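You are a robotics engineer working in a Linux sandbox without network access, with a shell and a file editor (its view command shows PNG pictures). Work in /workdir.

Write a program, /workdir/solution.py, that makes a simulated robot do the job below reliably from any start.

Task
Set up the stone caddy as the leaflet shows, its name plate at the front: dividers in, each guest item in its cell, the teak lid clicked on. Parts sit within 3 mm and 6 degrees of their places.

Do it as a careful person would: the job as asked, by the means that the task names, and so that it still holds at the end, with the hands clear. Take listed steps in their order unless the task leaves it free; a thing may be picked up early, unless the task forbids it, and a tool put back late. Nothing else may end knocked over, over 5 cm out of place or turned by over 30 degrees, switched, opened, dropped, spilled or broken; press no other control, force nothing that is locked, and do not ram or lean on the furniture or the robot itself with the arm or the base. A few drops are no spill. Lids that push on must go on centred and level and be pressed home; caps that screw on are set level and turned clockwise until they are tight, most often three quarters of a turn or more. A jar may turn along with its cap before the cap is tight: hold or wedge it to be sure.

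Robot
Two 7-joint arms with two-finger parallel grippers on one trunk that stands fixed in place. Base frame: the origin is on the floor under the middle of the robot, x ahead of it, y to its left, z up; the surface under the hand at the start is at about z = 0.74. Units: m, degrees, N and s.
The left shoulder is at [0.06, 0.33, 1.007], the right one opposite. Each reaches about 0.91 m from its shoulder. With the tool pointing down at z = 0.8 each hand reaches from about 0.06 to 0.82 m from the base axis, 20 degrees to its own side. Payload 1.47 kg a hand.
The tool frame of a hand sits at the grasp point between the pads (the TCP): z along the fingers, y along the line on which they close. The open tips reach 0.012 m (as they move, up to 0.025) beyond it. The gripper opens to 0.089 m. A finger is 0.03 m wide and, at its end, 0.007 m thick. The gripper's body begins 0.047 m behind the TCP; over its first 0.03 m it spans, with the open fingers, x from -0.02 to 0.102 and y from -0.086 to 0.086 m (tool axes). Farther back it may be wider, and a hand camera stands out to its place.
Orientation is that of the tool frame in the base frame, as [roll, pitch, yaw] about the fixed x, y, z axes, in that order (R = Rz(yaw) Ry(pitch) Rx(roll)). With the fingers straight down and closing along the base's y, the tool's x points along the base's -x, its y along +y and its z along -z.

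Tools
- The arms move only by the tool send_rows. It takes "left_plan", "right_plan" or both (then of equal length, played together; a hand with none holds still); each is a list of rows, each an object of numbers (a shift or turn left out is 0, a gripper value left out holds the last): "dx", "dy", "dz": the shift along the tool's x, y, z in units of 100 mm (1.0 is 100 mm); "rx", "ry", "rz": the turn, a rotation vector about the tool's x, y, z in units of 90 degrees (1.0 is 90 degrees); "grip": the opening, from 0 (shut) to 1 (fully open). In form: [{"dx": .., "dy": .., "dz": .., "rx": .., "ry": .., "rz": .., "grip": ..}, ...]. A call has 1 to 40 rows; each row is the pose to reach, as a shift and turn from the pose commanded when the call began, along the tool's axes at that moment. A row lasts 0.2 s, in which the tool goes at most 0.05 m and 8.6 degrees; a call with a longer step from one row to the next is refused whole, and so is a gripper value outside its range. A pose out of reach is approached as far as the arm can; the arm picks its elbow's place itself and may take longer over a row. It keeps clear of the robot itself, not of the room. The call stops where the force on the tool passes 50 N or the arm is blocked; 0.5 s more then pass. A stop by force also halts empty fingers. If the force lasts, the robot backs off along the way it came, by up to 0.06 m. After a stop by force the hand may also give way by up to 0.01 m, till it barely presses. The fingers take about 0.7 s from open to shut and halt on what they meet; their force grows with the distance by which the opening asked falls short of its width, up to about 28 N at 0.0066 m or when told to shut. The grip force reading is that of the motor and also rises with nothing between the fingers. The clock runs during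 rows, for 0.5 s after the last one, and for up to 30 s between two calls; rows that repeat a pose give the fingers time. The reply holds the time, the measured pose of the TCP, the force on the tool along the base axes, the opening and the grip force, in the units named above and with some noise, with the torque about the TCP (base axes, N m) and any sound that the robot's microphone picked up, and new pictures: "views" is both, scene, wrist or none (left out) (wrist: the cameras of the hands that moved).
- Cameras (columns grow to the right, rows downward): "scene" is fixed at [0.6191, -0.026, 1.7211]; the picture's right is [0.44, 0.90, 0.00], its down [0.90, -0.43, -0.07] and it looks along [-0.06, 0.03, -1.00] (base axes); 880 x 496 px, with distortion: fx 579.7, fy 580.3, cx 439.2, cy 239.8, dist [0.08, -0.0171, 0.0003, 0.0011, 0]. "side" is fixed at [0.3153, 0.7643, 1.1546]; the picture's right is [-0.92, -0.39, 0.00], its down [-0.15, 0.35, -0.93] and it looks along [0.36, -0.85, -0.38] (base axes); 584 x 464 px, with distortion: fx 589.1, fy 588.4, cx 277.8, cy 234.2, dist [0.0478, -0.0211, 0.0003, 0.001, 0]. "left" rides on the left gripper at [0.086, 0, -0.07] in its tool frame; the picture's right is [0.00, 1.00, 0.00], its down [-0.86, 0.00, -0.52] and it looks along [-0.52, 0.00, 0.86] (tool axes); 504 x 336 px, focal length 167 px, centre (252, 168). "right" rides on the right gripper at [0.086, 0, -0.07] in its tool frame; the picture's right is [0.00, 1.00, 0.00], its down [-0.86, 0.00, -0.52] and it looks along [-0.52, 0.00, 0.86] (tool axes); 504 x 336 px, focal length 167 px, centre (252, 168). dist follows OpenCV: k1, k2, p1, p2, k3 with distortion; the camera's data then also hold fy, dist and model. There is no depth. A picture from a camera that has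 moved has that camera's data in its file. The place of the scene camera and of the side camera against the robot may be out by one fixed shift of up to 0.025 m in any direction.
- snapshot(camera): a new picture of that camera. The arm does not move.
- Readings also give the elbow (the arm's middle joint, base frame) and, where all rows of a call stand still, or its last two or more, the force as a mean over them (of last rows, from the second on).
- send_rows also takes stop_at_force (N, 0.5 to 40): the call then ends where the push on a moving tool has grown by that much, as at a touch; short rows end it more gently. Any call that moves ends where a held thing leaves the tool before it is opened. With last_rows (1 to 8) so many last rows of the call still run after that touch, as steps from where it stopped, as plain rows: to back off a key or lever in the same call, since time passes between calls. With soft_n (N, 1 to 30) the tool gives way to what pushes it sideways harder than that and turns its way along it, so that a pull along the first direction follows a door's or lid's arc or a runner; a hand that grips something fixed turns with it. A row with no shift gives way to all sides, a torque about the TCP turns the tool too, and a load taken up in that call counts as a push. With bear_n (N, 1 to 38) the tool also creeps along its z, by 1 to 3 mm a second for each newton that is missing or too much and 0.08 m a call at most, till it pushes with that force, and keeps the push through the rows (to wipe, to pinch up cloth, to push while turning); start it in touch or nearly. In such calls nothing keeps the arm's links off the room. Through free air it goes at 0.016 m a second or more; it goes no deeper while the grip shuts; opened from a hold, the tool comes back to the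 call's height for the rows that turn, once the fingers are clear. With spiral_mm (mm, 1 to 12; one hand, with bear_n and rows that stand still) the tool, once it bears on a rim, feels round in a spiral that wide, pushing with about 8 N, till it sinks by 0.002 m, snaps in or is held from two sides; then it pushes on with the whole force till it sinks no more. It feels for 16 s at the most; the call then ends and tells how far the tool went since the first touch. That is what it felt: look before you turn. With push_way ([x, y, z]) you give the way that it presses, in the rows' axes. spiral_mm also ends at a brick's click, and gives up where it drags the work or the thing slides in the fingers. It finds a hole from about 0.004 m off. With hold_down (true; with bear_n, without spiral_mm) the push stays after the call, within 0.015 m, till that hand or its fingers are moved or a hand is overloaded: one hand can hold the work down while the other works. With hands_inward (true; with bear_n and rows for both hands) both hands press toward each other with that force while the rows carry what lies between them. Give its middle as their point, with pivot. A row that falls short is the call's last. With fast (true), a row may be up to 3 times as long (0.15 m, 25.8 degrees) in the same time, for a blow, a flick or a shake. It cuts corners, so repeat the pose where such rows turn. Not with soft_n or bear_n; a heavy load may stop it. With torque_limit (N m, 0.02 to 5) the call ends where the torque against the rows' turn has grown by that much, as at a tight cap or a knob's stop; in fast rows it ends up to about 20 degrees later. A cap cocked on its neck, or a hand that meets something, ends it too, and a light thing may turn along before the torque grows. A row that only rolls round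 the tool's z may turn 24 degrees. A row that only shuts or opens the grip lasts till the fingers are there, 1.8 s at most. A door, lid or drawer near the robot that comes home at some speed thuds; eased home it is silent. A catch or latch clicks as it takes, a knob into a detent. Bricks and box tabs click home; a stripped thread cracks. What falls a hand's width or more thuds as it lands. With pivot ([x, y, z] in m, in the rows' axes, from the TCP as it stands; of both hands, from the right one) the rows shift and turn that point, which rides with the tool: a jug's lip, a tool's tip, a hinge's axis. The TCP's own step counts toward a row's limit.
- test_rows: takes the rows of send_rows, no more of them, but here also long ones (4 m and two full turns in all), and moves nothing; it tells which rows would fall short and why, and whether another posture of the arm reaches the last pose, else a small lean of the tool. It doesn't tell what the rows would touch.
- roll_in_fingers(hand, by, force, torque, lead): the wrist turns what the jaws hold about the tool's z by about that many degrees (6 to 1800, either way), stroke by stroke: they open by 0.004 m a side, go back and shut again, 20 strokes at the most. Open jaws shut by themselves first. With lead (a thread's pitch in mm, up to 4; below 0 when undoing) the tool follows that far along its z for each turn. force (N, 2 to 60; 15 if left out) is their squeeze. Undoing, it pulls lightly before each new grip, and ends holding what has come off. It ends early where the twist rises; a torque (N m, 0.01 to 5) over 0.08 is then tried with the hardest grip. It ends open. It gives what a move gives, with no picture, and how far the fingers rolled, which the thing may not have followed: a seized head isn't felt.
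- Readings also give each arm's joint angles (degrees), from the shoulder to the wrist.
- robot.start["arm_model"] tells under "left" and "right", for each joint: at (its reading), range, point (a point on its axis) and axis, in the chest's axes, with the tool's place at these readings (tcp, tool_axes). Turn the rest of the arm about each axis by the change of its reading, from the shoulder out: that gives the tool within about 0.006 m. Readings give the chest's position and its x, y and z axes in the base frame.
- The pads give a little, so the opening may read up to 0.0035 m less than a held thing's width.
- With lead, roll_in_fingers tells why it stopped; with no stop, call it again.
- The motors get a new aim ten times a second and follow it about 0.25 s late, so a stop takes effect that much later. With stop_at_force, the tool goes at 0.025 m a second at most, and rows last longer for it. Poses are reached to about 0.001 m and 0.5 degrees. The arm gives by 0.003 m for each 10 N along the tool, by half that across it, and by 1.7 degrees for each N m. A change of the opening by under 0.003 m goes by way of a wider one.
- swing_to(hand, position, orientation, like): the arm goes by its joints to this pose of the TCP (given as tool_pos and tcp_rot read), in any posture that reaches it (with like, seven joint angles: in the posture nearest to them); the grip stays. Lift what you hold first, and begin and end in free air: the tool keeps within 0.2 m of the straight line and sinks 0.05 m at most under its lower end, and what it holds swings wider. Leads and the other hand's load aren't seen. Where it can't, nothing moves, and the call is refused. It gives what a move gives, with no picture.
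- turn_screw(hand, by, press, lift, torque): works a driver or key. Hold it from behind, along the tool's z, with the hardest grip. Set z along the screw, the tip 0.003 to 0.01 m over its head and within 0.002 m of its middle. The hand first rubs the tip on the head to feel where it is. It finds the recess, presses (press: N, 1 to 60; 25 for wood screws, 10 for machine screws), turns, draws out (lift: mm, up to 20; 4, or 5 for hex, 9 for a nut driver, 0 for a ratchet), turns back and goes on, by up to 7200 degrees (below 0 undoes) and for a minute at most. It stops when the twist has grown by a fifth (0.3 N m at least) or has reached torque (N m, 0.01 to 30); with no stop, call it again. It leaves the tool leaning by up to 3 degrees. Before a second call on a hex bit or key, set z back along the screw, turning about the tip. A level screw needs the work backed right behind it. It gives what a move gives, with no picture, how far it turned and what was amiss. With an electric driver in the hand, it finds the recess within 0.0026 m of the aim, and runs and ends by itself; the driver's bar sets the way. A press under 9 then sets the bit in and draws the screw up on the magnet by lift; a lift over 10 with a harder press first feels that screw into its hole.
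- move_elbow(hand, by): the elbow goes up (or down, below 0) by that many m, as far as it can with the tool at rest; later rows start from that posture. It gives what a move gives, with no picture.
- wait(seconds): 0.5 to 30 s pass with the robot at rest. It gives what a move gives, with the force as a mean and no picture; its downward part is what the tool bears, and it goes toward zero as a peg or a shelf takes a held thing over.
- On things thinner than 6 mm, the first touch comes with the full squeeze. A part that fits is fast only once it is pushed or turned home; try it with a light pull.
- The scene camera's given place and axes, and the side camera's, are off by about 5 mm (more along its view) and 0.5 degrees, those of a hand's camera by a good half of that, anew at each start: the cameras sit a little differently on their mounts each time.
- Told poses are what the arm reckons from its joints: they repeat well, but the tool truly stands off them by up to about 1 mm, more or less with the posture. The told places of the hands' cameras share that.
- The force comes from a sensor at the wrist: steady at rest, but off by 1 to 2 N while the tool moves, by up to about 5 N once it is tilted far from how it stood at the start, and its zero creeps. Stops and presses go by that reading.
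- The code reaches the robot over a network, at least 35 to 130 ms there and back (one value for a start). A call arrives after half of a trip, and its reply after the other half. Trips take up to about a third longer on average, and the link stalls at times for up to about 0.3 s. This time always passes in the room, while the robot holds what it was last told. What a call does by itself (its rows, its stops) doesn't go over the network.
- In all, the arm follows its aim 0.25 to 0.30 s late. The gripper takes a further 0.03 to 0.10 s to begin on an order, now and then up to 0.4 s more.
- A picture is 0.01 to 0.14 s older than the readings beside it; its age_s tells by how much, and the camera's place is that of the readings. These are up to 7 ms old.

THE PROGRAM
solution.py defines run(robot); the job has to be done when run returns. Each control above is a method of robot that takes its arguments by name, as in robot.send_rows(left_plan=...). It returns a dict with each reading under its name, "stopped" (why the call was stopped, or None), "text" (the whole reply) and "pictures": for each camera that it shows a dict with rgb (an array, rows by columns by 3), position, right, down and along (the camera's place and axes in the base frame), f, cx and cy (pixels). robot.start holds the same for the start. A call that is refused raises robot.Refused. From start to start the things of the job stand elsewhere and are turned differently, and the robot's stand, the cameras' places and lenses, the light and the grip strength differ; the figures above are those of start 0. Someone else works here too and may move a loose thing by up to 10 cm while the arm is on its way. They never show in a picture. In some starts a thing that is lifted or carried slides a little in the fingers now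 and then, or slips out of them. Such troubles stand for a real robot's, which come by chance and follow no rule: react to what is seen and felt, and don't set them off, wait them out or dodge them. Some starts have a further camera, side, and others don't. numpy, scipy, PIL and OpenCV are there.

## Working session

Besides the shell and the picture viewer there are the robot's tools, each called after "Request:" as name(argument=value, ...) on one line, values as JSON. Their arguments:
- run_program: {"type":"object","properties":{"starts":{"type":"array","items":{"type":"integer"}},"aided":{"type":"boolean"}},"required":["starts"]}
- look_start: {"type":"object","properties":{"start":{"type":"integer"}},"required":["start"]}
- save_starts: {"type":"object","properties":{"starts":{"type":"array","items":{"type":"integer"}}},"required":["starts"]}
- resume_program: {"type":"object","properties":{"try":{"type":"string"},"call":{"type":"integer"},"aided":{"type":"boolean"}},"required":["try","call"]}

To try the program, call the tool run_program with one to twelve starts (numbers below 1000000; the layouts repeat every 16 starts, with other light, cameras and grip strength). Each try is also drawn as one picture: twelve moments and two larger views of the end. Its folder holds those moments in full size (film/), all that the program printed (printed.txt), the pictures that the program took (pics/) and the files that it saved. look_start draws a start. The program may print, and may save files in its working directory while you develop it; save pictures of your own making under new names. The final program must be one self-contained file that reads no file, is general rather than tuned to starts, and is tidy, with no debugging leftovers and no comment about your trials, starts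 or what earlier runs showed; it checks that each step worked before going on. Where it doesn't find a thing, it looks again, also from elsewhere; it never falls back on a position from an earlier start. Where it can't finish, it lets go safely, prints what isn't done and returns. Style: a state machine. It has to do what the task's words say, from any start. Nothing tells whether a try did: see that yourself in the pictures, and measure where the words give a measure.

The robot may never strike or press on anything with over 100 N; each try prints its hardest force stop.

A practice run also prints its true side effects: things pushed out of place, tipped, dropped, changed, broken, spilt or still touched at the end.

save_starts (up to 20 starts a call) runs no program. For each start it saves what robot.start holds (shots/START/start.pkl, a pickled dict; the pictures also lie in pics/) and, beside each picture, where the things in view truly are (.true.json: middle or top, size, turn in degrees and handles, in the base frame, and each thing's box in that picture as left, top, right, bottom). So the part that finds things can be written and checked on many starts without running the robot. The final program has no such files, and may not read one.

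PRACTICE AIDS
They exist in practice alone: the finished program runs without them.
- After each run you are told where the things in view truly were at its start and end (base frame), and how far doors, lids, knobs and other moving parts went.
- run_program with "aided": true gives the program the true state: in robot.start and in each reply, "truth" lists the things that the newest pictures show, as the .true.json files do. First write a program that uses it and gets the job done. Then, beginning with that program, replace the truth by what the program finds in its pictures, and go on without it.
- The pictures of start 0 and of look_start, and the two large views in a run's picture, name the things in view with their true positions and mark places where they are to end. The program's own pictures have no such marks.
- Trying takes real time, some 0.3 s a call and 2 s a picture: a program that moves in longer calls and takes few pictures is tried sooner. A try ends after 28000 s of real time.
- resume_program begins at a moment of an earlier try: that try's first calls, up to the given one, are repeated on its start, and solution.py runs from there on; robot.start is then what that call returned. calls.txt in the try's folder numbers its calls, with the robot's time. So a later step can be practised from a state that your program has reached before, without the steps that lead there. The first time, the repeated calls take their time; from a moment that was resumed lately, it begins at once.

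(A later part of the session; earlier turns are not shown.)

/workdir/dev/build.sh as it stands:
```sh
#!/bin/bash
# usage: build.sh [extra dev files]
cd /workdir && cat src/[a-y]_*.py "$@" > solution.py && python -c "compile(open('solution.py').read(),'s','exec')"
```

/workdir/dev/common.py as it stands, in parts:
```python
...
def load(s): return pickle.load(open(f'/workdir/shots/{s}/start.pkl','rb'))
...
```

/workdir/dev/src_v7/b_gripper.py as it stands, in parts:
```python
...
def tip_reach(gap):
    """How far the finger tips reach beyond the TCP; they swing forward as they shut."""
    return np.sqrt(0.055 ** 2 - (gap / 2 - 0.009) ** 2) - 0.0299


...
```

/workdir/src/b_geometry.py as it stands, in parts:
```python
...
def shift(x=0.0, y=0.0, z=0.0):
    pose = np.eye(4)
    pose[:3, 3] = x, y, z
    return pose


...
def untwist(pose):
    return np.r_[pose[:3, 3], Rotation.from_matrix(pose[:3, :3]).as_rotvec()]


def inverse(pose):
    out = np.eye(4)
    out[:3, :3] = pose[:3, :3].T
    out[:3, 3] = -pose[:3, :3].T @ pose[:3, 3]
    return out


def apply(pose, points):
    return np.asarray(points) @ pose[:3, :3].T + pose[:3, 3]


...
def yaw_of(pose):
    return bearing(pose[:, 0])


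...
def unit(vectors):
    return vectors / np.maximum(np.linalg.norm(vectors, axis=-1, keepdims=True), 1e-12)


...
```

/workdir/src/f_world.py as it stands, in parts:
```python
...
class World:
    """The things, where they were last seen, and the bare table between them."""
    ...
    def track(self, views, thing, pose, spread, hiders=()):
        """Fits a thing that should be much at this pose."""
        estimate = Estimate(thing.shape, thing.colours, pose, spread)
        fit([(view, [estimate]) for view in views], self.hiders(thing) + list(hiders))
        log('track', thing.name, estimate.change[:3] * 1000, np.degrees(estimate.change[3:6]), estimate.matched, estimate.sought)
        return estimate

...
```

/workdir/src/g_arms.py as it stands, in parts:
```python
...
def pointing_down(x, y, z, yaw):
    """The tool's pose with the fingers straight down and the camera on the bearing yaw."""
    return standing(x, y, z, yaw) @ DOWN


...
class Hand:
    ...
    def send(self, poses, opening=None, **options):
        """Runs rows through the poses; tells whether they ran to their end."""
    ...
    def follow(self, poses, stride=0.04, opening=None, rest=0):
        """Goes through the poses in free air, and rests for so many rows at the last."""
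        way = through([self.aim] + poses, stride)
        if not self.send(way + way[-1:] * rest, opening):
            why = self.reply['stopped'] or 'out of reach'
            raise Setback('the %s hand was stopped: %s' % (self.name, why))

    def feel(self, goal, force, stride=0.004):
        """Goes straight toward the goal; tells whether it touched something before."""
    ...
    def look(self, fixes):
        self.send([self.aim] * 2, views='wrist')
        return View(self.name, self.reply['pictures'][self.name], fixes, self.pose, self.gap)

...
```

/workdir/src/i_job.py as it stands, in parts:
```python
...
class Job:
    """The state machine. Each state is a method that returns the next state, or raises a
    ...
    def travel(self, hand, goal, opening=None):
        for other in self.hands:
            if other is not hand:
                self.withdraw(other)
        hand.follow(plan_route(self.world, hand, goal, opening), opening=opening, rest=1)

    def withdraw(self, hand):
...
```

```bash
cd /workdir; cat > dev/e_press.py <<'E'

# ---- what moves the jar when the lid is pressed ----
_init0 = World.__init__
def _init(self):
    _init0(self); self.parts = self.parts[-2:] + self.parts[:-2]
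World.__init__ = _init
def _press(self):
    world, hand, lid = self.world, self.hand, self.part
    eye = hand.aim
    def where(tag, last=[None]):
        hand.follow([shift(z=0.006) @ eye, eye], 0.02, opening=0.06, rest=1)
        v = hand.look(world.fixes)
        j = world.track([v], world.jar, world.jar.pose, (0.003, 0.003, 0, 0, 0, 0)).pose
        l = world.track([v], lid, world.jar.pose @ lid.home, (0.003, 0.003, 0, 0, 0, 0)).pose
        T = [t['centre'] for t in hand.reply.get('truth', []) if t['name'] == 'cotton jar']
        print('%-22s' % tag, 'jar moved', np.round((j - world.jar.pose)[:2, 3] * 1000, 2), 'lid-jar', np.round((l - j)[:2, 3] * 1000, 2), T, hand.sounds); hand.sounds = ''
        world.jar.pose, lid.pose = j, j @ lid.home
    def push(steps, cancel=1.0, release='now'):
        top = pointing_down(*apply(lid.pose, (0, 0, lid.top + tip_reach(0))), yaw_of(hand.aim))
        self.travel(hand, shift(z=0.012) @ top, 0)
        hand.feel(shift(z=-0.004) @ top, 2.5, 0.0015)
        touch, aims = hand.pose, [hand.aim]
        for step in range(steps):
            x, y, z = (touch - hand.pose)[:3, 3] * cancel
            hand.send([shift(x, y, -0.002) @ hand.aim] * 2); aims.append(hand.aim)
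        print('    touch', np.round((touch - top)[:3, 3] * 1000, 1), 'pose', np.round((hand.pose - top)[:3, 3] * 1000, 1), 'aim', np.round((hand.aim - top)[:3, 3] * 1000, 1), hand.load[0], 'tilt', np.round(np.degrees(untwist(inverse(top) @ hand.pose)[3:]), 1))
        if release == 'back':
            hand.send([a for a in aims[-2::-1] for _ in (0, 1)] + [shift(z=0.002) @ aims[0]] * 2)
        if release == 'straight':
            hand.follow([shift(z=0.03) @ hand.aim], 0.03)
        hand.follow([shift(z=0.02) @ top], 0.01)
    print(hand.name, np.round(eye[:3, 3], 3), 'yaw', yaw_of(eye))
    where('start'); where('again')
    push(0); where('touch')
    push(1); where('one step')
    push(5, release='back'); where('snap, back')
    for k in range(2):
        push(5); where('as now')
        push(5, release='back'); where('back')
        push(5, release='straight'); where('straight')
        push(5, 0); where('no cancel')
    for h in self.hands: self.withdraw(h)
Job.press = _press
E
dev/build.sh dev/dbg.py dev/e_press.py
```

```text
(no output)
```

Request:
run_program(starts=[215,214,43], aided=true)

```text
start 215: the program ran to its end; ended at 375 s after 196 calls; force stops 0; side effects: none; picture: runs/044_start215/film.png
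truly, at the start (base frame, m): stone caddy middle [0.586, 0.118, 0.76], turned 176.0 degrees; long divider middle [0.681, 0.294, 0.766], turned -100.0 degrees; short divider middle [0.725, 0.286, 0.766], turned -100.0 degrees; short divider middle [0.769, 0.278, 0.766], turned -100.0 degrees; guest shampoo bottle middle [0.721, 0.02, 0.786], turned -97.0 degrees; guest body lotion bottle middle [0.592, -0.175, 0.786], turned -20.0 degrees; guest shower gel bottle middle [0.614, -0.028, 0.786], turned 86.0 degrees; bath salts box middle [0.538, -0.049, 0.769], turned 4.0 degrees; shower cap box middle [0.556, -0.338, 0.769], turned 86.0 degrees; cotton jar middle [0.739, -0.141, 0.766], turned -68.0 degrees; teak lid middle [0.523, -0.183, 0.747], turned -91.0 degrees; divider stand middle [0.725, 0.286, 0.748], turned -100.0 degrees
truly, at the end (base frame, m): stone caddy middle [0.521, 0.078, 0.76], turned -90.0 degrees; long divider middle [0.681, 0.294, 0.766], turned -100.0 degrees; short divider middle [0.725, 0.286, 0.766], turned -100.0 degrees; short divider middle [0.769, 0.278, 0.766], turned -100.0 degrees; guest shampoo bottle middle [0.721, 0.02, 0.786], turned -97.0 degrees; guest body lotion bottle middle [0.592, -0.175, 0.786], turned -20.0 degrees; guest shower gel bottle middle [0.614, -0.028, 0.786], turned 86.0 degrees; bath salts box middle [0.538, -0.049, 0.769], turned 4.0 degrees; shower cap box middle [0.556, -0.338, 0.769], turned 86.0 degrees; cotton jar middle [0.504, 0.084, 0.78], turned 52.0 degrees; teak lid middle [0.504, 0.084, 0.808], turned -107.0 degrees
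right [0.498 0.079 0.88 ] yaw 134.27828701953442
start                  jar moved [-0.55  0.32] lid-jar [ 0.7  -0.64] [[0.498, 0.079, 0.78]] 
again                  jar moved [-0.22  0.23] lid-jar [ 0.87 -0.92] [[0.498, 0.079, 0.78]] 
    touch [-0.1  0.8  0.6] pose [-0.1  0.8  0.6] aim [0.  0.  0.6] [-0.4 -0.2  0.2] tilt [ 0.2  0.1 -0. ]
touch                  jar moved [-0.2   0.22] lid-jar [ 1.08 -0.97] [[0.498, 0.079, 0.78]] snap
    touch [0.1 0.6 0.4] pose [0.2 0.8 0.3] aim [ 0.   0.  -1.6] [-0.6 -0.6  3.2] tilt [ 0.  0. -0.]
one step               jar moved [0.05 0.09] lid-jar [ 1.08 -0.99] [[0.498, 0.079, 0.78]] 
    touch [-0.1  0.7  0.5] pose [0.5 1.3 0.4] aim [-1.8 -1.1 -9.5] [-0.7 -0.9 13.6] tilt [-0.6  0.  -0. ]
snap, back             jar moved [0.55 0.51] lid-jar [ 1.27 -0.98] [[0.499, 0.079, 0.78]] 
    touch [0.2 0.6 0.7] pose [0.9 1.3 0.3] aim [-1.4 -1.4 -9.3] [-1.5 -1.4 13.5] tilt [-0.5  0.  -0. ]
as now                 jar moved [0.54 0.61] lid-jar [ 1.46 -1.1 ] [[0.5, 0.08, 0.78]] 
    touch [-0.   0.4  0.6] pose [0.5 1.  0.4] aim [-1.4 -1.4 -9.4] [-0.9 -1.4 12.7] tilt [-0.6 -0.1 -0. ]
back                   jar moved [0.64 0.98] lid-jar [ 0.87 -0.95] [[0.5, 0.08, 0.78]] 
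    touch [-0.5  0.6  0.7] pose [0.  1.3 0.3] aim [-1.6 -1.6 -9.3] [-1.2 -1.9 12.6] tilt [-0.5 -0.1 -0. ]
straight               jar moved [0.46 0.32] lid-jar [ 1.1  -0.91] [[0.501, 0.081, 0.78]] 
    touch [-0.1  0.1  0.8] pose [1.2 2.3 0.7] aim [ 0.   0.  -9.2] [-3.4 -2.8 15.4] tilt [-0.4 -0.1 -0. ]
no cancel              jar moved [0.57 0.39] lid-jar [ 1.14 -0.86] [[0.501, 0.082, 0.78]] 
    touch [-0.2  0.1  0.6] pose [0.2 0.8 0.3] aim [-1.4 -1.7 -9.4] [-0.7 -1.5 13.3] tilt [-0.5 -0.1 -0. ]
as now                 jar moved [0.53 0.36] lid-jar [ 1.23 -0.86] [[0.502, 0.082, 0.78]] 
    touch [0.1 0.5 0.5] pose [0.2 1.  0.3] aim [-1.3 -1.8 -9.5] [-0.3 -0.5 13.1] tilt [-0.6 -0.1 -0.1]
back                   jar moved [0.75 0.94] lid-jar [ 1.09 -0.87] [[0.502, 0.083, 0.78]] 
    touch [0.1 0.4 0.3] pose [0.6 1.2 0.2] aim [-1.5 -1.6 -9.7] [-1.  -1.8 13.1] tilt [-0.6 -0.1 -0. ]
straight               jar moved [0.37 0.57] lid-jar [ 1.05 -0.79] [[0.503, 0.083, 0.78]] 
    touch [-0.1  0.8  0.7] pose [1.3 2.  0.5] aim [ 0.   0.  -9.3] [-3.  -2.6 14. ] tilt [-0.5 -0.1 -0. ]
no cancel              jar moved [0.82 0.72] lid-jar [ 1.04 -0.81] [[0.504, 0.084, 0.78]]

start 214: the program ran to its end; ended at 648 s after 303 calls; force stops 0; side effects: none; picture: runs/044_start214/film.png
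truly, at the start (base frame, m): stone caddy middle [0.616, 0.014, 0.76], turned -91.0 degrees; long divider middle [0.611, 0.224, 0.766], turned -85.0 degrees; short divider middle [0.656, 0.228, 0.766], turned -85.0 degrees; short divider middle [0.701, 0.232, 0.766], turned -85.0 degrees; guest shampoo bottle middle [0.518, 0.202, 0.786], turned 144.0 degrees; guest body lotion bottle middle [0.561, -0.192, 0.786], turned 78.0 degrees; guest shower gel bottle middle [0.762, -0.015, 0.786], turned -137.0 degrees; bath salts box middle [0.443, 0.038, 0.769], turned 80.0 degrees; shower cap box middle [0.557, -0.118, 0.769], turned -167.0 degrees; cotton jar middle [0.698, -0.29, 0.766], turned 173.0 degrees; teak lid middle [0.5, -0.038, 0.747], turned 136.0 degrees
truly, at the end (base frame, m): stone caddy middle [0.562, 0.024, 0.76], turned -90.0 degrees; long divider middle [0.611, 0.224, 0.766], turned -85.0 degrees; short divider middle [0.656, 0.228, 0.766], turned -85.0 degrees; short divider middle [0.701, 0.232, 0.766], turned -85.0 degrees; guest shampoo bottle middle [0.518, 0.202, 0.786], turned 144.0 degrees; guest body lotion bottle middle [0.561, -0.192, 0.786], turned 78.0 degrees; guest shower gel bottle middle [0.762, -0.015, 0.786], turned -137.0 degrees; bath salts box middle [0.443, 0.038, 0.769], turned 80.0 degrees; shower cap box middle [0.557, -0.118, 0.769], turned -167.0 degrees; cotton jar middle [0.547, 0.029, 0.78], turned 150.0 degrees; teak lid middle [0.547, 0.029, 0.807], turned -83.0 degrees
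tool; the commanded pose is now the measured one
right [0.538 0.025 0.88 ] yaw 135.10207594024203
start                  jar moved [-0.46  0.37] lid-jar [ 0.84 -0.27] [[0.539, 0.024, 0.78]] 
again                  jar moved [-0.09  0.5 ] lid-jar [ 1.12 -0.59] [[0.539, 0.024, 0.78]] 
    touch [-0.2  0.1  0. ] pose [-0.2  0.1  0. ] aim [0. 0. 0.] [ 0.1 -0.4  1.2] tilt [-0.1 -0.3  0. ]
touch                  jar moved [-0.15  0.12] lid-jar [ 1.18 -0.72] [[0.539, 0.024, 0.78]] 
    touch [0.2 0.3 0.2] pose [0.5 0.5 0.1] aim [ 0.   0.  -1.8] [-0.2 -0.6  3.6] tilt [-0.3 -0.1 -0.1]
one step               jar moved [-0.12  0.06] lid-jar [ 1.13 -0.81] [[0.539, 0.024, 0.78]] 
    touch [0.3 0.4 0.1] pose [ 0.5  0.6 -1.2] aim [-1.7 -1.4 -9.9] [-0.6 -1.4 12.1] tilt [-0.7 -0.3 -0.1]
snap, back             jar moved [0.97 0.55] lid-jar [ 0.3  -0.33] [[0.54, 0.025, 0.78]] snap
    touch [ 0.   0.2 -1. ] pose [ 0.5  0.9 -1.3] aim [ -1.3  -1.3 -11. ] [-1.1 -1.2 13.8] tilt [-0.7 -0.2 -0.2]
as now                 jar moved [0.66 0.56] lid-jar [ 0.27 -0.35] [[0.541, 0.025, 0.78]] 
    touch [-0.4  0.4 -0.7] pose [ 0.4  1.1 -1.2] aim [ -1.4  -1.1 -10.7] [-1.9 -2.1 14.1] tilt [-0.7 -0.2 -0.2]
back                   jar moved [0.78 0.96] lid-jar [ 0.62 -0.64] [[0.542, 0.026, 0.78]] 
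    touch [-0.1  0.4 -1. ] pose [ 0.6  1.6 -1.4] aim [ -1.1  -1.  -11. ] [-1.5 -1.6 14.5] tilt [-0.7 -0.2 -0.1]
straight               jar moved [0.66 0.41] lid-jar [ 0.59 -0.66] [[0.542, 0.026, 0.78]] 
    touch [ 0.1  0.9 -0.9] pose [ 1.2  1.8 -1.2] aim [  0.    0.  -10.9] [-2.  -2.4 14.3] tilt [-0.6 -0.2 -0.2]
no cancel              jar moved [1.12 0.67] lid-jar [ 0.55 -0.71] [[0.544, 0.027, 0.78]] 
    touch [-0.4  0.1 -1. ] pose [-0.   0.6 -1.2] aim [ -1.7  -2.2 -11. ] [-0.8 -0.8 13.4] tilt [-0.7 -0.1 -0.2]
as now                 jar moved [0.88 0.59] lid-jar [ 0.43 -0.42] [[0.544, 0.028, 0.78]] 
    touch [-0.3 -0.  -0.9] pose [ 0.5  0.7 -1.5] aim [ -1.9  -2.3 -10.9] [-0.9 -0.9 13.4] tilt [-0.7 -0.1 -0.2]
back                   jar moved [0.92 0.36] lid-jar [ 0.57 -0.61] [[0.545, 0.028, 0.78]] 
    touch [-0.5  0.1 -0.9] pose [-0.   0.5 -1.2] aim [ -2.5  -1.8 -10.9] [ 0.3 -0.4 13.1] tilt [-0.8 -0.1 -0.1]
straight               jar moved [0.62 0.41] lid-jar [ 0.26 -0.36] [[0.546, 0.029, 0.78]] 
    touch [-0.7  0.5 -1.1] pose [ 1.6  2.  -0.9] aim [  0.    0.  -11.1] [-2.8 -2.4 14.5] tilt [-0.5  0.  -0.1]
no cancel              jar moved [1.3  0.68] lid-jar [ 0.32 -0.57] [[0.547, 0.029, 0.78]]

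start 43: the program ran to its end; ended at 610 s after 278 calls; force stops 0; side effects: none; picture: runs/044_start43/film.png
truly, at the start (base frame, m): stone caddy middle [0.761, 0.189, 0.76], turned 99.0 degrees; long divider middle [0.593, 0.378, 0.766], turned -61.0 degrees; short divider middle [0.632, 0.4, 0.766], turned -61.0 degrees; short divider middle [0.671, 0.422, 0.766], turned -61.0 degrees; guest shampoo bottle middle [0.582, 0.124, 0.786], turned 174.0 degrees; guest body lotion bottle middle [0.725, 0.025, 0.786], turned -52.0 degrees; guest shower gel bottle middle [0.497, -0.178, 0.786], turned -95.0 degrees; bath salts box middle [0.597, 0.264, 0.769], turned -164.0 degrees; shower cap box middle [0.458, 0.088, 0.769], turned 39.0 degrees; cotton jar middle [0.796, 0.06, 0.766], turned -97.0 degrees; teak lid middle [0.534, -0.058, 0.747], turned -76.0 degrees; divider stand middle [0.632, 0.4, 0.748], turned -61.0 degrees
truly, at the end (base frame, m): stone caddy middle [0.681, 0.2, 0.76], turned -91.0 degrees; long divider middle [0.593, 0.378, 0.766], turned -61.0 degrees; short divider middle [0.632, 0.4, 0.766], turned -61.0 degrees; short divider middle [0.671, 0.422, 0.766], turned -61.0 degrees; guest shampoo bottle middle [0.582, 0.124, 0.786], turned 174.0 degrees; guest body lotion bottle middle [0.725, 0.025, 0.786], turned -52.0 degrees; guest shower gel bottle middle [0.497, -0.178, 0.786], turned -95.0 degrees; bath salts box middle [0.547, 0.271, 0.769], turned 173.0 degrees; shower cap box middle [0.458, 0.088, 0.769], turned 39.0 degrees; cotton jar middle [0.666, 0.196, 0.78], turned 158.0 degrees; teak lid middle [0.665, 0.196, 0.808], turned -150.0 degrees; divider stand middle [0.632, 0.4, 0.748], turned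 -61.0 degrees
left [0.657 0.199 0.88 ] yaw -120.13617198707446
start                  jar moved [-0.63 -1.12] lid-jar [0.4  1.05] [[0.658, 0.2, 0.78]] 
again                  jar moved [-0.74 -0.34] lid-jar [0.82 1.47] [[0.658, 0.2, 0.78]] 
    touch [-0.2 -0.1  0.6] pose [-0.2 -0.1  0.6] aim [0.  0.  0.6] [ 0.  -0.1  0.6] tilt [-0.2 -0.1 -0.1]
touch                  jar moved [-0.08 -0.48] lid-jar [0.89 1.88] [[0.658, 0.2, 0.78]] 
    touch [ 0.1 -0.3  0.4] pose [ 0.3 -0.4  0.3] aim [ 0.   0.  -1.6] [-0.7  0.2  3.2] tilt [-0.1  0.  -0. ]
one step               jar moved [0.18 0.01] lid-jar [1.   1.86] [[0.658, 0.199, 0.78]] snap
    touch [-0.1  0.2  0.8] pose [ 0.6 -0.3  0.4] aim [-1.5  1.7 -9.2] [-2.1  0.2 13.7] tilt [ 0.4 -0.  -0. ]
snap, back             jar moved [ 0.95 -0.26] lid-jar [0.72 1.86] [[0.659, 0.199, 0.78]] 
    touch [ 0.1 -1.2  0.7] pose [ 0.8 -1.4  0.1] aim [-1.9  0.  -9.3] [-1.7  0.3 13.5] tilt [ 0.5 -0.1 -0. ]
as now                 jar moved [ 0.55 -0.29] lid-jar [1.   1.78] [[0.66, 0.199, 0.78]] 
    touch [ 0.4 -0.3  0.6] pose [ 0.9 -0.5  0.3] aim [-1.7  0.7 -9.4] [-1.5  0.6 14.2] tilt [ 0.5 -0.1 -0. ]
back                   jar moved [ 1.11 -0.63] lid-jar [0.99 1.66] [[0.661, 0.199, 0.78]] 
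    touch [-0.2 -0.7  0.6] pose [ 0.2 -1.   0.2] aim [-1.7  0.9 -9.4] [-1.   0.4 14. ] tilt [ 0.6 -0.2 -0. ]
straight               jar moved [ 0.2  -0.15] lid-jar [1.17 1.86] [[0.661, 0.198, 0.78]] 
    touch [ 0.  -0.7  0.6] pose [ 1.4 -1.5  0.4] aim [ 0.   0.  -9.4] [-2.9  1.3 14.5] tilt [ 0.4 -0.2  0.1]
no cancel              jar moved [ 0.95 -0.31] lid-jar [1.5  1.91] [[0.662, 0.198, 0.78]] 
    touch [ 0.1 -0.9  0.6] pose [ 0.6 -1.2  0.3] aim [-1.4  0.9 -9.4] [-1.7  0.8 13.7] tilt [ 0.6 -0.2 -0. ]
as now                 jar moved [ 0.63 -0.31] lid-jar [1.36 1.76] [[0.663, 0.198, 0.78]] 
    touch [0.1 0.1 0.9] pose [ 1.2 -0.6  0.5] aim [-1.2  1.3 -9.1] [-2.7  0.9 14.2] tilt [ 0.3 -0.2 -0. ]
back                   jar moved [ 1.11 -0.57] lid-jar [1.15 1.96] [[0.664, 0.197, 0.78]] 
    touch [ 0.  -0.3  0.8] pose [ 0.7 -0.8  0.4] aim [-1.5  1.4 -9.2] [-2.3  0.  13.7] tilt [ 0.5 -0.1 -0. ]
straight               jar moved [ 0.77 -0.17] lid-jar [1.08 1.69] [[0.665, 0.197, 0.78]] 
    touch [ 0.4 -0.2  0.6] pose [ 1.8 -1.2  0.5] aim [ 0.   0.  -9.4] [-3.6  1.3 14.6] tilt [ 0.4 -0.2 -0. ]
no cancel              jar moved [ 1.44 -0.5 ] lid-jar [1.14 1.59] [[0.666, 0.196, 0.78]]
```

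```bash
cd /workdir; cat > dev/e_press.py <<'E'

# ---- what moves the jar when the lid is pressed ----
_init0 = World.__init__
def _init(self):
    _init0(self); self.parts = self.parts[-2:] + self.parts[:-2]
World.__init__ = _init
def _press(self):
    world, hand, lid = self.world, self.hand, self.part
    eye = hand.aim
    def where(tag):
        hand.follow([shift(z=0.006) @ eye, eye], 0.02, opening=0.06, rest=1)
        v = hand.look(world.fixes)
        l = world.track([v], lid, lid.pose, (0.003, 0.003, 0, 0, 0, 0)).pose
        out = unit((l[:3, 3] - hand.shoulder)[:2])
        print('%-14s' % tag, 'moved', np.round((l - lid.pose)[:2, 3] * 1000, 2), 'outward %.2f' % ((l - lid.pose)[:2, 3] @ out * 1000), hand.sounds); hand.sounds = ''
        lid.pose = l
    def top_of(): return pointing_down(*apply(lid.pose, (0, 0, lid.top + tip_reach(0))), yaw_of(hand.aim))
    def push(lead, release='now'):
        top = top_of()
        self.travel(hand, shift(z=0.012) @ top, 0)
        hand.feel(shift(z=-0.004) @ top, 2.5, 0.0015)
        touch = hand.pose
        inward = unit((hand.shoulder - top[:3, 3]) * (1, 1, 0)) * lead
        for step in range(5):
            x, y, z = (touch - hand.pose)[:3, 3] + inward
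            hand.send([shift(x, y, -0.002) @ hand.aim] * 2)
        print('    z %.1f -> %.1f' % ((touch - top)[2, 3] * 1000, (hand.pose - top)[2, 3] * 1000), 'drift', np.round((hand.pose - touch)[:2, 3] * 1000, 1), hand.load[0], end=' ')
        if release == 'straight':
            hand.follow([shift(z=0.03) @ hand.aim], 0.03)
        hand.follow([shift(z=0.02) @ top], 0.01)
    where('start')
    top = top_of()
    self.travel(hand, shift(z=0.012) @ top, 0)
    for stride, n in ((0.0004, 5), (0.0015, 6), (0.005, 3)):
        for k in range(n):
            hand.follow([shift(z=0.004 + 0.0003 * k) @ top], rest=1)
            hand.feel(shift(z=-0.006) @ top, 2.5, stride)
            print('touch', stride, 'z %.1f' % ((hand.pose - top)[2, 3] * 1000), hand.load[0][2], hand.sounds, end=' | ')
            if hand.sounds: break
        print()
        if hand.sounds: break
    hand.follow([shift(z=0.02) @ top], 0.01)
    where('touches')
    for k in range(2):
        push(0.0006); where('0.6 now')
        push(0.0006, 'straight'); where('0.6 straight')
        push(0.0009); where('0.9 now')
    for h in self.hands: self.withdraw(h)
Job.press = _press
E
dev/build.sh dev/dbg.py dev/e_press.py
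```

```text
(no output)
```

Request:
run_program(starts=[215,7,39,12], aided=true)

```text
start 215: the program ran to its end; ended at 331 s after 163 calls; force stops 0; side effects: none; picture: runs/045_start215/film.png
truly, at the start (base frame, m): stone caddy middle [0.586, 0.118, 0.76], turned 176.0 degrees; long divider middle [0.681, 0.294, 0.766], turned -100.0 degrees; short divider middle [0.725, 0.286, 0.766], turned -100.0 degrees; short divider middle [0.769, 0.278, 0.766], turned -100.0 degrees; guest shampoo bottle middle [0.721, 0.02, 0.786], turned -97.0 degrees; guest body lotion bottle middle [0.592, -0.175, 0.786], turned -20.0 degrees; guest shower gel bottle middle [0.614, -0.028, 0.786], turned 86.0 degrees; bath salts box middle [0.538, -0.049, 0.769], turned 4.0 degrees; shower cap box middle [0.556, -0.338, 0.769], turned 86.0 degrees; cotton jar middle [0.739, -0.141, 0.766], turned -68.0 degrees; teak lid middle [0.523, -0.183, 0.747], turned -91.0 degrees; divider stand middle [0.725, 0.286, 0.748], turned -100.0 degrees
truly, at the end (base frame, m): stone caddy middle [0.52, 0.077, 0.76], turned -91.0 degrees; long divider middle [0.681, 0.294, 0.766], turned -100.0 degrees; short divider middle [0.725, 0.286, 0.766], turned -100.0 degrees; short divider middle [0.769, 0.278, 0.766], turned -100.0 degrees; guest shampoo bottle middle [0.721, 0.02, 0.786], turned -97.0 degrees; guest body lotion bottle middle [0.592, -0.175, 0.786], turned -20.0 degrees; guest shower gel bottle middle [0.614, -0.028, 0.786], turned 86.0 degrees; bath salts box middle [0.538, -0.049, 0.769], turned 4.0 degrees; shower cap box middle [0.556, -0.338, 0.769], turned 86.0 degrees; cotton jar middle [0.498, 0.079, 0.78], turned 52.0 degrees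; teak lid middle [0.498, 0.079, 0.808], turned -107.0 degrees
start          moved [ 0.04 -0.06] outward -0.01 
touch 0.0004 z 0.6 0.8  | touch 0.0004 z 0.6 0.7  | touch 0.0004 z 0.6 0.6  | touch 0.0004 z 0.5 1.1  | touch 0.0004 z 0.7 1.0 snap | 
touches        moved [0.01 0.08] outward 0.06 snap
    z 0.6 -> 0.2 drift [-0.1  0. ] [-0.6 -0.6 12.7] 0.6 now        moved [0.2  0.59] outward 0.55 
    z 0.7 -> 0.4 drift [0.1 0.4] [-0.9 -1.2 12.8] 0.6 straight   moved [0.29 0.14] outward 0.31 
    z 0.6 -> 0.3 drift [-0.1  0.1] [-0.9 -1.1 13.1] 0.9 now        moved [0.01 0.26] outward 0.18 
    z 0.8 -> 0.4 drift [0.  0.3] [-1.1 -1.5 13.4] 0.6 now        moved [0.16 0.54] outward 0.49 
    z 0.7 -> 0.4 drift [0.  0.1] [-0.7 -0.7 13.7] 0.6 straight   moved [ 0.13 -0.04] outward 0.07 
    z 0.5 -> 0.2 drift [-0.3  0. ] [-0.3 -0.8 13.5] 0.9 now        moved [-0.36  0.16] outward -0.15

start 7: the program ran to its end; ended at 318 s after 159 calls; force stops 0; side effects: none; picture: runs/045_start7/film.png
truly, at the start (base frame, m): stone caddy middle [0.586, 0.118, 0.76], turned 176.0 degrees; long divider middle [0.681, 0.294, 0.766], turned -100.0 degrees; short divider middle [0.725, 0.286, 0.766], turned -100.0 degrees; short divider middle [0.769, 0.278, 0.766], turned -100.0 degrees; guest shampoo bottle middle [0.721, 0.02, 0.786], turned -97.0 degrees; guest body lotion bottle middle [0.592, -0.175, 0.786], turned -20.0 degrees; guest shower gel bottle middle [0.614, -0.028, 0.786], turned 86.0 degrees; bath salts box middle [0.538, -0.049, 0.769], turned 4.0 degrees; shower cap box middle [0.556, -0.338, 0.769], turned 86.0 degrees; cotton jar middle [0.739, -0.141, 0.766], turned -68.0 degrees; teak lid middle [0.523, -0.183, 0.747], turned -91.0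 degrees; divider stand middle [0.725, 0.286, 0.748], turned -100.0 degrees
truly, at the end (base frame, m): stone caddy middle [0.521, 0.085, 0.76], turned -91.0 degrees; long divider middle [0.681, 0.294, 0.766], turned -100.0 degrees; short divider middle [0.725, 0.286, 0.766], turned -100.0 degrees; short divider middle [0.769, 0.278, 0.766], turned -100.0 degrees; guest shampoo bottle middle [0.721, 0.02, 0.786], turned -97.0 degrees; guest body lotion bottle middle [0.592, -0.175, 0.786], turned -20.0 degrees; guest shower gel bottle middle [0.614, -0.028, 0.786], turned 86.0 degrees; bath salts box middle [0.538, -0.049, 0.769], turned 4.0 degrees; shower cap box middle [0.556, -0.338, 0.769], turned 86.0 degrees; cotton jar middle [0.499, 0.086, 0.78], turned 53.0 degrees; teak lid middle [0.499, 0.086, 0.808], turned 74.0 degrees
start          moved [-0.08  0.27] outward 0.13 
touch 0.0004 z 0.7 0.5  | touch 0.0004 z 0.7 0.6  | touch 0.0004 z 1.0 0.4 snap | 
touches        moved [-0.35 -0.02] outward -0.27 snap
    z 0.9 -> 0.6 drift [-0.1  0.2] [-0.7 -0.5 12.6] 0.6 now        moved [0.23 0.2 ] outward 0.30 
    z 1.0 -> 0.6 drift [0.2 0.4] [-1.8 -0.7 12.6] 0.6 straight   moved [0.   0.36] outward 0.25 
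    z 1.0 -> 0.7 drift [-0.3 -0.3] [-0.8  0.  12.6] 0.9 now        moved [0.39 0.22] outward 0.44 
    z 0.8 -> 0.5 drift [0.  0.1] [-0.4 -0.5 12.5] 0.6 now        moved [ 0.2  -0.08] outward 0.09 
    z 0.8 -> 0.6 drift [-0.1  0. ] [-0.7 -0.2 12.5] 0.6 straight   moved [-0.24  0.1 ] outward -0.11 
    z 0.9 -> 0.4 drift [ 0.1 -0.2] [-1.7 -0.2 12.5] 0.9 now        moved [ 0.   -0.22] outward -0.15

start 39: the program ran to its end; ended at 410 s after 205 calls; force stops 0; side effects: none; picture: runs/045_start39/film.png
truly, at the start (base frame, m): stone caddy middle [0.586, 0.118, 0.76], turned 176.0 degrees; long divider middle [0.681, 0.294, 0.766], turned -100.0 degrees; short divider middle [0.725, 0.286, 0.766], turned -100.0 degrees; short divider middle [0.769, 0.278, 0.766], turned -100.0 degrees; guest shampoo bottle middle [0.721, 0.02, 0.786], turned -97.0 degrees; guest body lotion bottle middle [0.592, -0.175, 0.786], turned -20.0 degrees; guest shower gel bottle middle [0.614, -0.028, 0.786], turned 86.0 degrees; bath salts box middle [0.538, -0.049, 0.769], turned 4.0 degrees; shower cap box middle [0.556, -0.338, 0.769], turned 86.0 degrees; cotton jar middle [0.739, -0.141, 0.766], turned -68.0 degrees; teak lid middle [0.523, -0.183, 0.747], turned -91.0 degrees
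truly, at the end (base frame, m): stone caddy middle [0.519, 0.08, 0.76], turned -91.0 degrees; long divider middle [0.681, 0.294, 0.766], turned -100.0 degrees; short divider middle [0.725, 0.286, 0.766], turned -100.0 degrees; short divider middle [0.769, 0.278, 0.766], turned -100.0 degrees; guest shampoo bottle middle [0.721, 0.02, 0.786], turned -97.0 degrees; guest body lotion bottle middle [0.592, -0.175, 0.786], turned -20.0 degrees; guest shower gel bottle middle [0.614, -0.028, 0.786], turned 86.0 degrees; bath salts box middle [0.538, -0.049, 0.769], turned 4.0 degrees; shower cap box middle [0.556, -0.338, 0.769], turned 86.0 degrees; cotton jar middle [0.496, 0.083, 0.78], turned 51.0 degrees; teak lid middle [0.496, 0.083, 0.808], turned -2.0 degrees
Setback: the right hand was stopped: stopped in row 10 (right hand): the held thing left the tool; the commanded pose is now the measured one
start          moved [-0.    0.02] outward 0.01 snap
touch 0.0004 z 0.6 1.0  | touch 0.0004 z 0.7 0.8  | touch 0.0004 z 0.8 0.2  | touch 0.0004 z 0.5 0.8  | touch 0.0004 z 0.7 0.8  | 
touch 0.0015 z 0.9 0.4  | touch 0.0015 z 0.9 0.3  | touch 0.0015 z 0.5 0.6  | touch 0.0015 z 0.9 0.6  | touch 0.0015 z 0.7 0.4  | touch 0.0015 z 0.8 0.4  | 
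touch 0.005 z 0.6 0.6  | touch 0.005 z 0.5 0.6  | touch 0.005 z 0.9 0.7  | 
touches        moved [0.14 0.2 ] outward 0.24 
    z 0.6 -> 0.3 drift [0.  0.3] [ 0.5 -0.7 14.3] 0.6 now        moved [0.02 0.5 ] outward 0.36 
    z 0.8 -> 0.4 drift [-0.4 -0.1] [ 1.2  0.4 14. ] 0.6 straight   moved [0.08 0.78] outward 0.60 
    z 0.8 -> 0.4 drift [-0.3  0.1] [ 0.3 -0.4 13.9] 0.9 now        moved [ 0.07 -0.06] outward 0.01 
    z 0.9 -> 0.5 drift [-0.2  0. ] [ 0.4  0.3 13.4] 0.6 now        moved [0.05 0.39] outward 0.30 
    z 0.8 -> 0.4 drift [0.  0.3] [ 0.6 -1.  14. ] 0.6 straight   moved [0.26 0.07] outward 0.24 
    z 0.7 -> 0.6 drift [-0.6  0. ] [ 0.8 -0.6 14.2] 0.9 now        moved [-0.39  0.15] outward -0.18

start 12: the program ran to its end; ended at 442 s after 214 calls; force stops 0; side effects: none; picture: runs/045_start12/film.png
truly, at the start (base frame, m): stone caddy middle [0.596, 0.085, 0.76], turned -179.0 degrees; long divider middle [0.505, 0.273, 0.766], turned -74.0 degrees; short divider middle [0.548, 0.286, 0.766], turned -74.0 degrees; short divider middle [0.591, 0.298, 0.766], turned -74.0 degrees; guest shampoo bottle middle [0.501, -0.023, 0.786], turned -33.0 degrees; guest body lotion bottle middle [0.732, 0.016, 0.786], turned 23.0 degrees; guest shower gel bottle middle [0.756, -0.337, 0.786], turned 64.0 degrees; bath salts box middle [0.727, -0.082, 0.769], turned 4.0 degrees; shower cap box middle [0.706, -0.179, 0.769], turned -162.0 degrees; cotton jar middle [0.6, -0.067, 0.766], turned 133.0 degrees; teak lid middle [0.424, 0.009, 0.747], turned 147.0 degrees; divider stand middle [0.548, 0.286, 0.748], turned -74.0 degrees
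truly, at the end (base frame, m): stone caddy middle [0.54, 0.064, 0.76], turned -91.0 degrees; long divider middle [0.505, 0.273, 0.766], turned -74.0 degrees; short divider middle [0.548, 0.286, 0.766], turned -74.0 degrees; short divider middle [0.591, 0.298, 0.766], turned -74.0 degrees; guest shampoo bottle middle [0.5, -0.089, 0.786], turned -34.0 degrees; guest body lotion bottle middle [0.732, 0.016, 0.786], turned 23.0 degrees; guest shower gel bottle middle [0.756, -0.337, 0.786], turned 64.0 degrees; bath salts box middle [0.727, -0.082, 0.769], turned 4.0 degrees; shower cap box middle [0.706, -0.179, 0.769], turned -162.0 degrees; cotton jar middle [0.52, 0.063, 0.78], turned -123.0 degrees; teak lid middle [0.52, 0.063, 0.808], turned 42.0 degrees; divider stand middle [0.548, 0.286, 0.748], turned -74.0 degrees
start          moved [-0.06  0.17] outward -0.14 snap
touch 0.0004 z -0.1 0.8  | touch 0.0004 z 0.0 0.3  | touch 0.0004 z -0.1 0.7  | touch 0.0004 z -0.2 0.7  | touch 0.0004 z 0.1 0.5  | 
touch 0.0015 z 0.0 0.5  | touch 0.0015 z 0.1 0.2  | touch 0.0015 z 0.1 0.7  | touch 0.0015 z -0.1 0.6  | touch 0.0015 z 0.2 0.7  | touch 0.0015 z 0.0 0.5  | 
touch 0.005 z 0.1 0.6  | touch 0.005 z -0.1 0.7  | touch 0.005 z 0.0 0.8  | 
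touches        moved [ 0.62 -0.09] outward 0.58 
    z 0.0 -> -0.3 drift [ 0.  -0.1] [-1.1  0.8 14.4] 0.6 now        moved [ 0.53 -0.28] outward 0.59 
    z 0.0 -> -0.3 drift [ 0.1 -0.3] [-1.   0.9 14.1] 0.6 straight   moved [ 0.14 -0.16] outward 0.20 
    z -0.1 -> -0.4 drift [ 0.1 -0.1] [-1.9  0.6 14.9] 0.9 now        moved [ 0.08 -0.17] outward 0.16 
    z 0.0 -> -0.3 drift [ 0.1 -0.4] [-1.5  1.1 14.4] 0.6 now        moved [ 0.27 -0.35] outward 0.41 
    z 0.2 -> -0.2 drift [ 0.2 -0.3] [-1.   0.9 14.6] 0.6 straight   moved [ 0.56 -0.12] outward 0.55 
    z 0.0 -> -0.4 drift [-0.1 -0.1] [-1.8  0.3 14.6] 0.9 now        moved [0.19 0.06] outward 0.14
```

```bash
cd /workdir; for r in 045_start39 045_start12 045_start215 045_start7 044_start215 044_start214 044_start43 034_start30; do echo == $r; awk '/> insert teak lid/{s=""} {s=s"\n"$0} /snap/{print s; exit}' runs/$r/log.txt | grep -v "merit\|caddy\|true-hold" | cut -c1-170 | tail -12; done
```

```text
== 045_start39

241 #96 > insert teak lid right
247 #99 hold teak lid [-0.01 -0.01 0.04] [-0.01 -0.00 -0.00] 44 53
247 #99 track cotton jar [0.15 0.28 -0.00] [-0.00 0.00 -0.00] 44 78
256 #103 lower teak lid at [-0.32 0.33 -0.74] [0.10 0.10 -0.04]
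257 #104   ! send_rows None {'heard': 'snap'}
== 045_start12

271 #105 > insert teak lid left
279 #108 hold teak lid [0.02 -0.19 -0.18] [0.01 -0.00 -0.00] 51 54
279 #108 track cotton jar [-0.08 0.13 0.00] [-0.00 0.00 -0.00] 42 73
287 #112 lower teak lid at [-0.28 -0.16 -0.93] [-0.00 -0.00 -0.08]
289 #113   ! send_rows None {'heard': 'snap'}
== 045_start215

188 #73 > insert teak lid right
193 #75 hold teak lid [0.02 0.04 -0.10] [0.01 -0.00 -0.00] 52 53
193 #75 track cotton jar [-0.16 0.00 -0.00] [-0.00 0.00 0.00] 38 64
202 #79 lower teak lid at [0.10 0.21 -0.90] [-0.00 0.00 0.14]
204 #81 > check teak lid right
206 #83 track teak lid [-0.25 0.17 0.69] [-0.71 -0.89 0.00] 64 66
206 #83 track teak lid [-0.14 0.04 0.00] [-0.00 -0.00 0.00] 64 66
209 #85 track teak lid [0.04 -0.06 0.00] [-0.00 -0.00 -0.00] 62 66
230 #95   ! send_rows None {'heard': 'snap'}
== 045_start7

183 #73 > insert teak lid right
192 #76 hold teak lid [-0.00 0.11 -0.34] [-0.00 -0.00 -0.00] 49 53
192 #76 track cotton jar [-0.17 -0.15 0.00] [-0.00 0.00 0.00] 44 79
199 #79 lower teak lid at [-0.29 0.40 -0.40] [0.10 0.20 0.22]
201 #81 > check teak lid right
203 #83 track teak lid [0.05 0.19 0.75] [-0.60 -0.60 0.00] 61 66
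203 #83 track teak lid [0.25 -0.03 0.00] [-0.00 -0.00 -0.00] 61 66
206 #85 track teak lid [-0.08 0.27 0.00] [-0.00 -0.00 0.00] 65 66
218 #91   ! send_rows None {'heard': 'snap'}
== 044_start215
190 #75 > insert teak lid right
196 #77 hold teak lid [-0.01 0.08 -0.50] [0.00 -0.00 -0.00] 54 55
196 #77 track cotton jar [-0.39 -0.14 -0.00] [-0.00 -0.00 0.00] 38 71
203 #80 lower teak lid at [0.12 0.12 -0.95] [0.20 0.10 -0.02]
205 #82 > check teak lid right
207 #84 track teak lid [-0.15 0.16 1.28] [-0.67 -1.09 0.00] 62 66
207 #84 track teak lid [0.17 -0.15 0.00] [-0.00 -0.00 0.00] 60 66
210 #86 track cotton jar [-0.55 0.32 -0.00] [-0.00 0.00 -0.00] 23 23
210 #86 track teak lid [0.15 -0.32 0.00] [-0.00 -0.00 -0.00] 61 66
212 #88 track cotton jar [-0.22 0.23 -0.00] [-0.00 0.00 -0.00] 21 21
212 #88 track teak lid [0.66 -0.68 0.00] [-0.00 -0.00 -0.00] 63 66
218 #90   ! send_rows stopped in row 11 (right hand): the force on the tool changed by as much as was asked; the commanded pose now lies on the row's line, as far along a
== 044_start214
472 #189 > check teak lid right
475 #191 track teak lid [0.16 0.46 0.64] [-0.54 -0.53 0.00] 62 66
475 #191 track teak lid [0.24 0.31 0.00] [-0.00 -0.00 -0.00] 61 66
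477 #193 track cotton jar [-0.46 0.37 -0.00] [0.00 -0.00 -0.00] 24 24
477 #193 track teak lid [0.37 0.10 0.00] [-0.00 -0.00 -0.00] 60 66
480 #195 track cotton jar [-0.09 0.50 -0.00] [0.00 -0.00 0.00] 23 23
480 #195 track teak lid [1.02 -0.09 0.00] [-0.00 -0.00 0.00] 61 66
488 #200 track cotton jar [-0.15 0.12 0.00] [0.00 -0.00 -0.00] 22 22
488 #200 track teak lid [1.04 -0.60 0.00] [-0.00 -0.00 0.00] 59 66
498 #206 track cotton jar [-0.12 0.06 -0.00] [0.00 -0.00 0.00] 22 22
498 #206 track teak lid [1.01 -0.75 0.00] [-0.00 -0.00 0.00] 63 66
509 #213   ! send_rows None {'heard': 'snap'}
== 044_start43
424 #156 track cotton jar [-0.04 0.01 0.00] [-0.00 -0.00 -0.00] 42 75
437 #162 lower teak lid at [-0.02 -0.00 -0.71] [0.00 0.20 -0.34]
439 #164 > check teak lid left
441 #166 track teak lid [-0.30 -0.09 -0.06] [-0.97 -0.17 0.00] 57 66
441 #166 track teak lid [-0.35 -0.14 -0.00] [-0.00 -0.00 0.00] 56 66
444 #168 track cotton jar [-0.63 -1.12 -0.00] [-0.00 -0.00 -0.00] 23 23
444 #168 track teak lid [-0.22 -0.08 0.00] [-0.00 0.00 0.00] 56 66
446 #170 track cotton jar [-0.74 -0.34 -0.00] [-0.00 -0.00 -0.00] 20 20
446 #170 track teak lid [0.08 1.13 0.00] [-0.00 0.00 0.00] 55 66
455 #175 track cotton jar [-0.08 -0.48 0.00] [-0.00 -0.00 -0.00] 19 19
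455 #175 track teak lid [0.81 1.40 0.00] [-0.00 0.00 -0.00] 55 66
463 #179   ! send_rows None {'heard': 'snap'}
== 034_start30

738 #331 > insert teak lid right
748 #334 hold teak lid [0.01 -0.12 -0.27] [0.00 -0.00 -0.00] 47 53
748 #334 track cotton jar [-0.40 0.09 -0.00] [0.00 -0.00 -0.00] 46 80
755 #337 lower teak lid at [0.00 0.36 -0.83] [0.10 -0.00 -0.11]
758 #339 > check teak lid right
760 #341 track teak lid [0.19 0.43 1.72] [-1.40 -0.37 -0.00] 71 78
760 #341 track teak lid [0.91 0.46 0.00] [-0.00 -0.00 0.00] 59 66
760 #341 > press teak lid right
765 #343   ! send_rows stopped in row 10 (right hand): the force on the tool changed by as much as was asked; the commanded pose now lies on the row's line, as far along 
```

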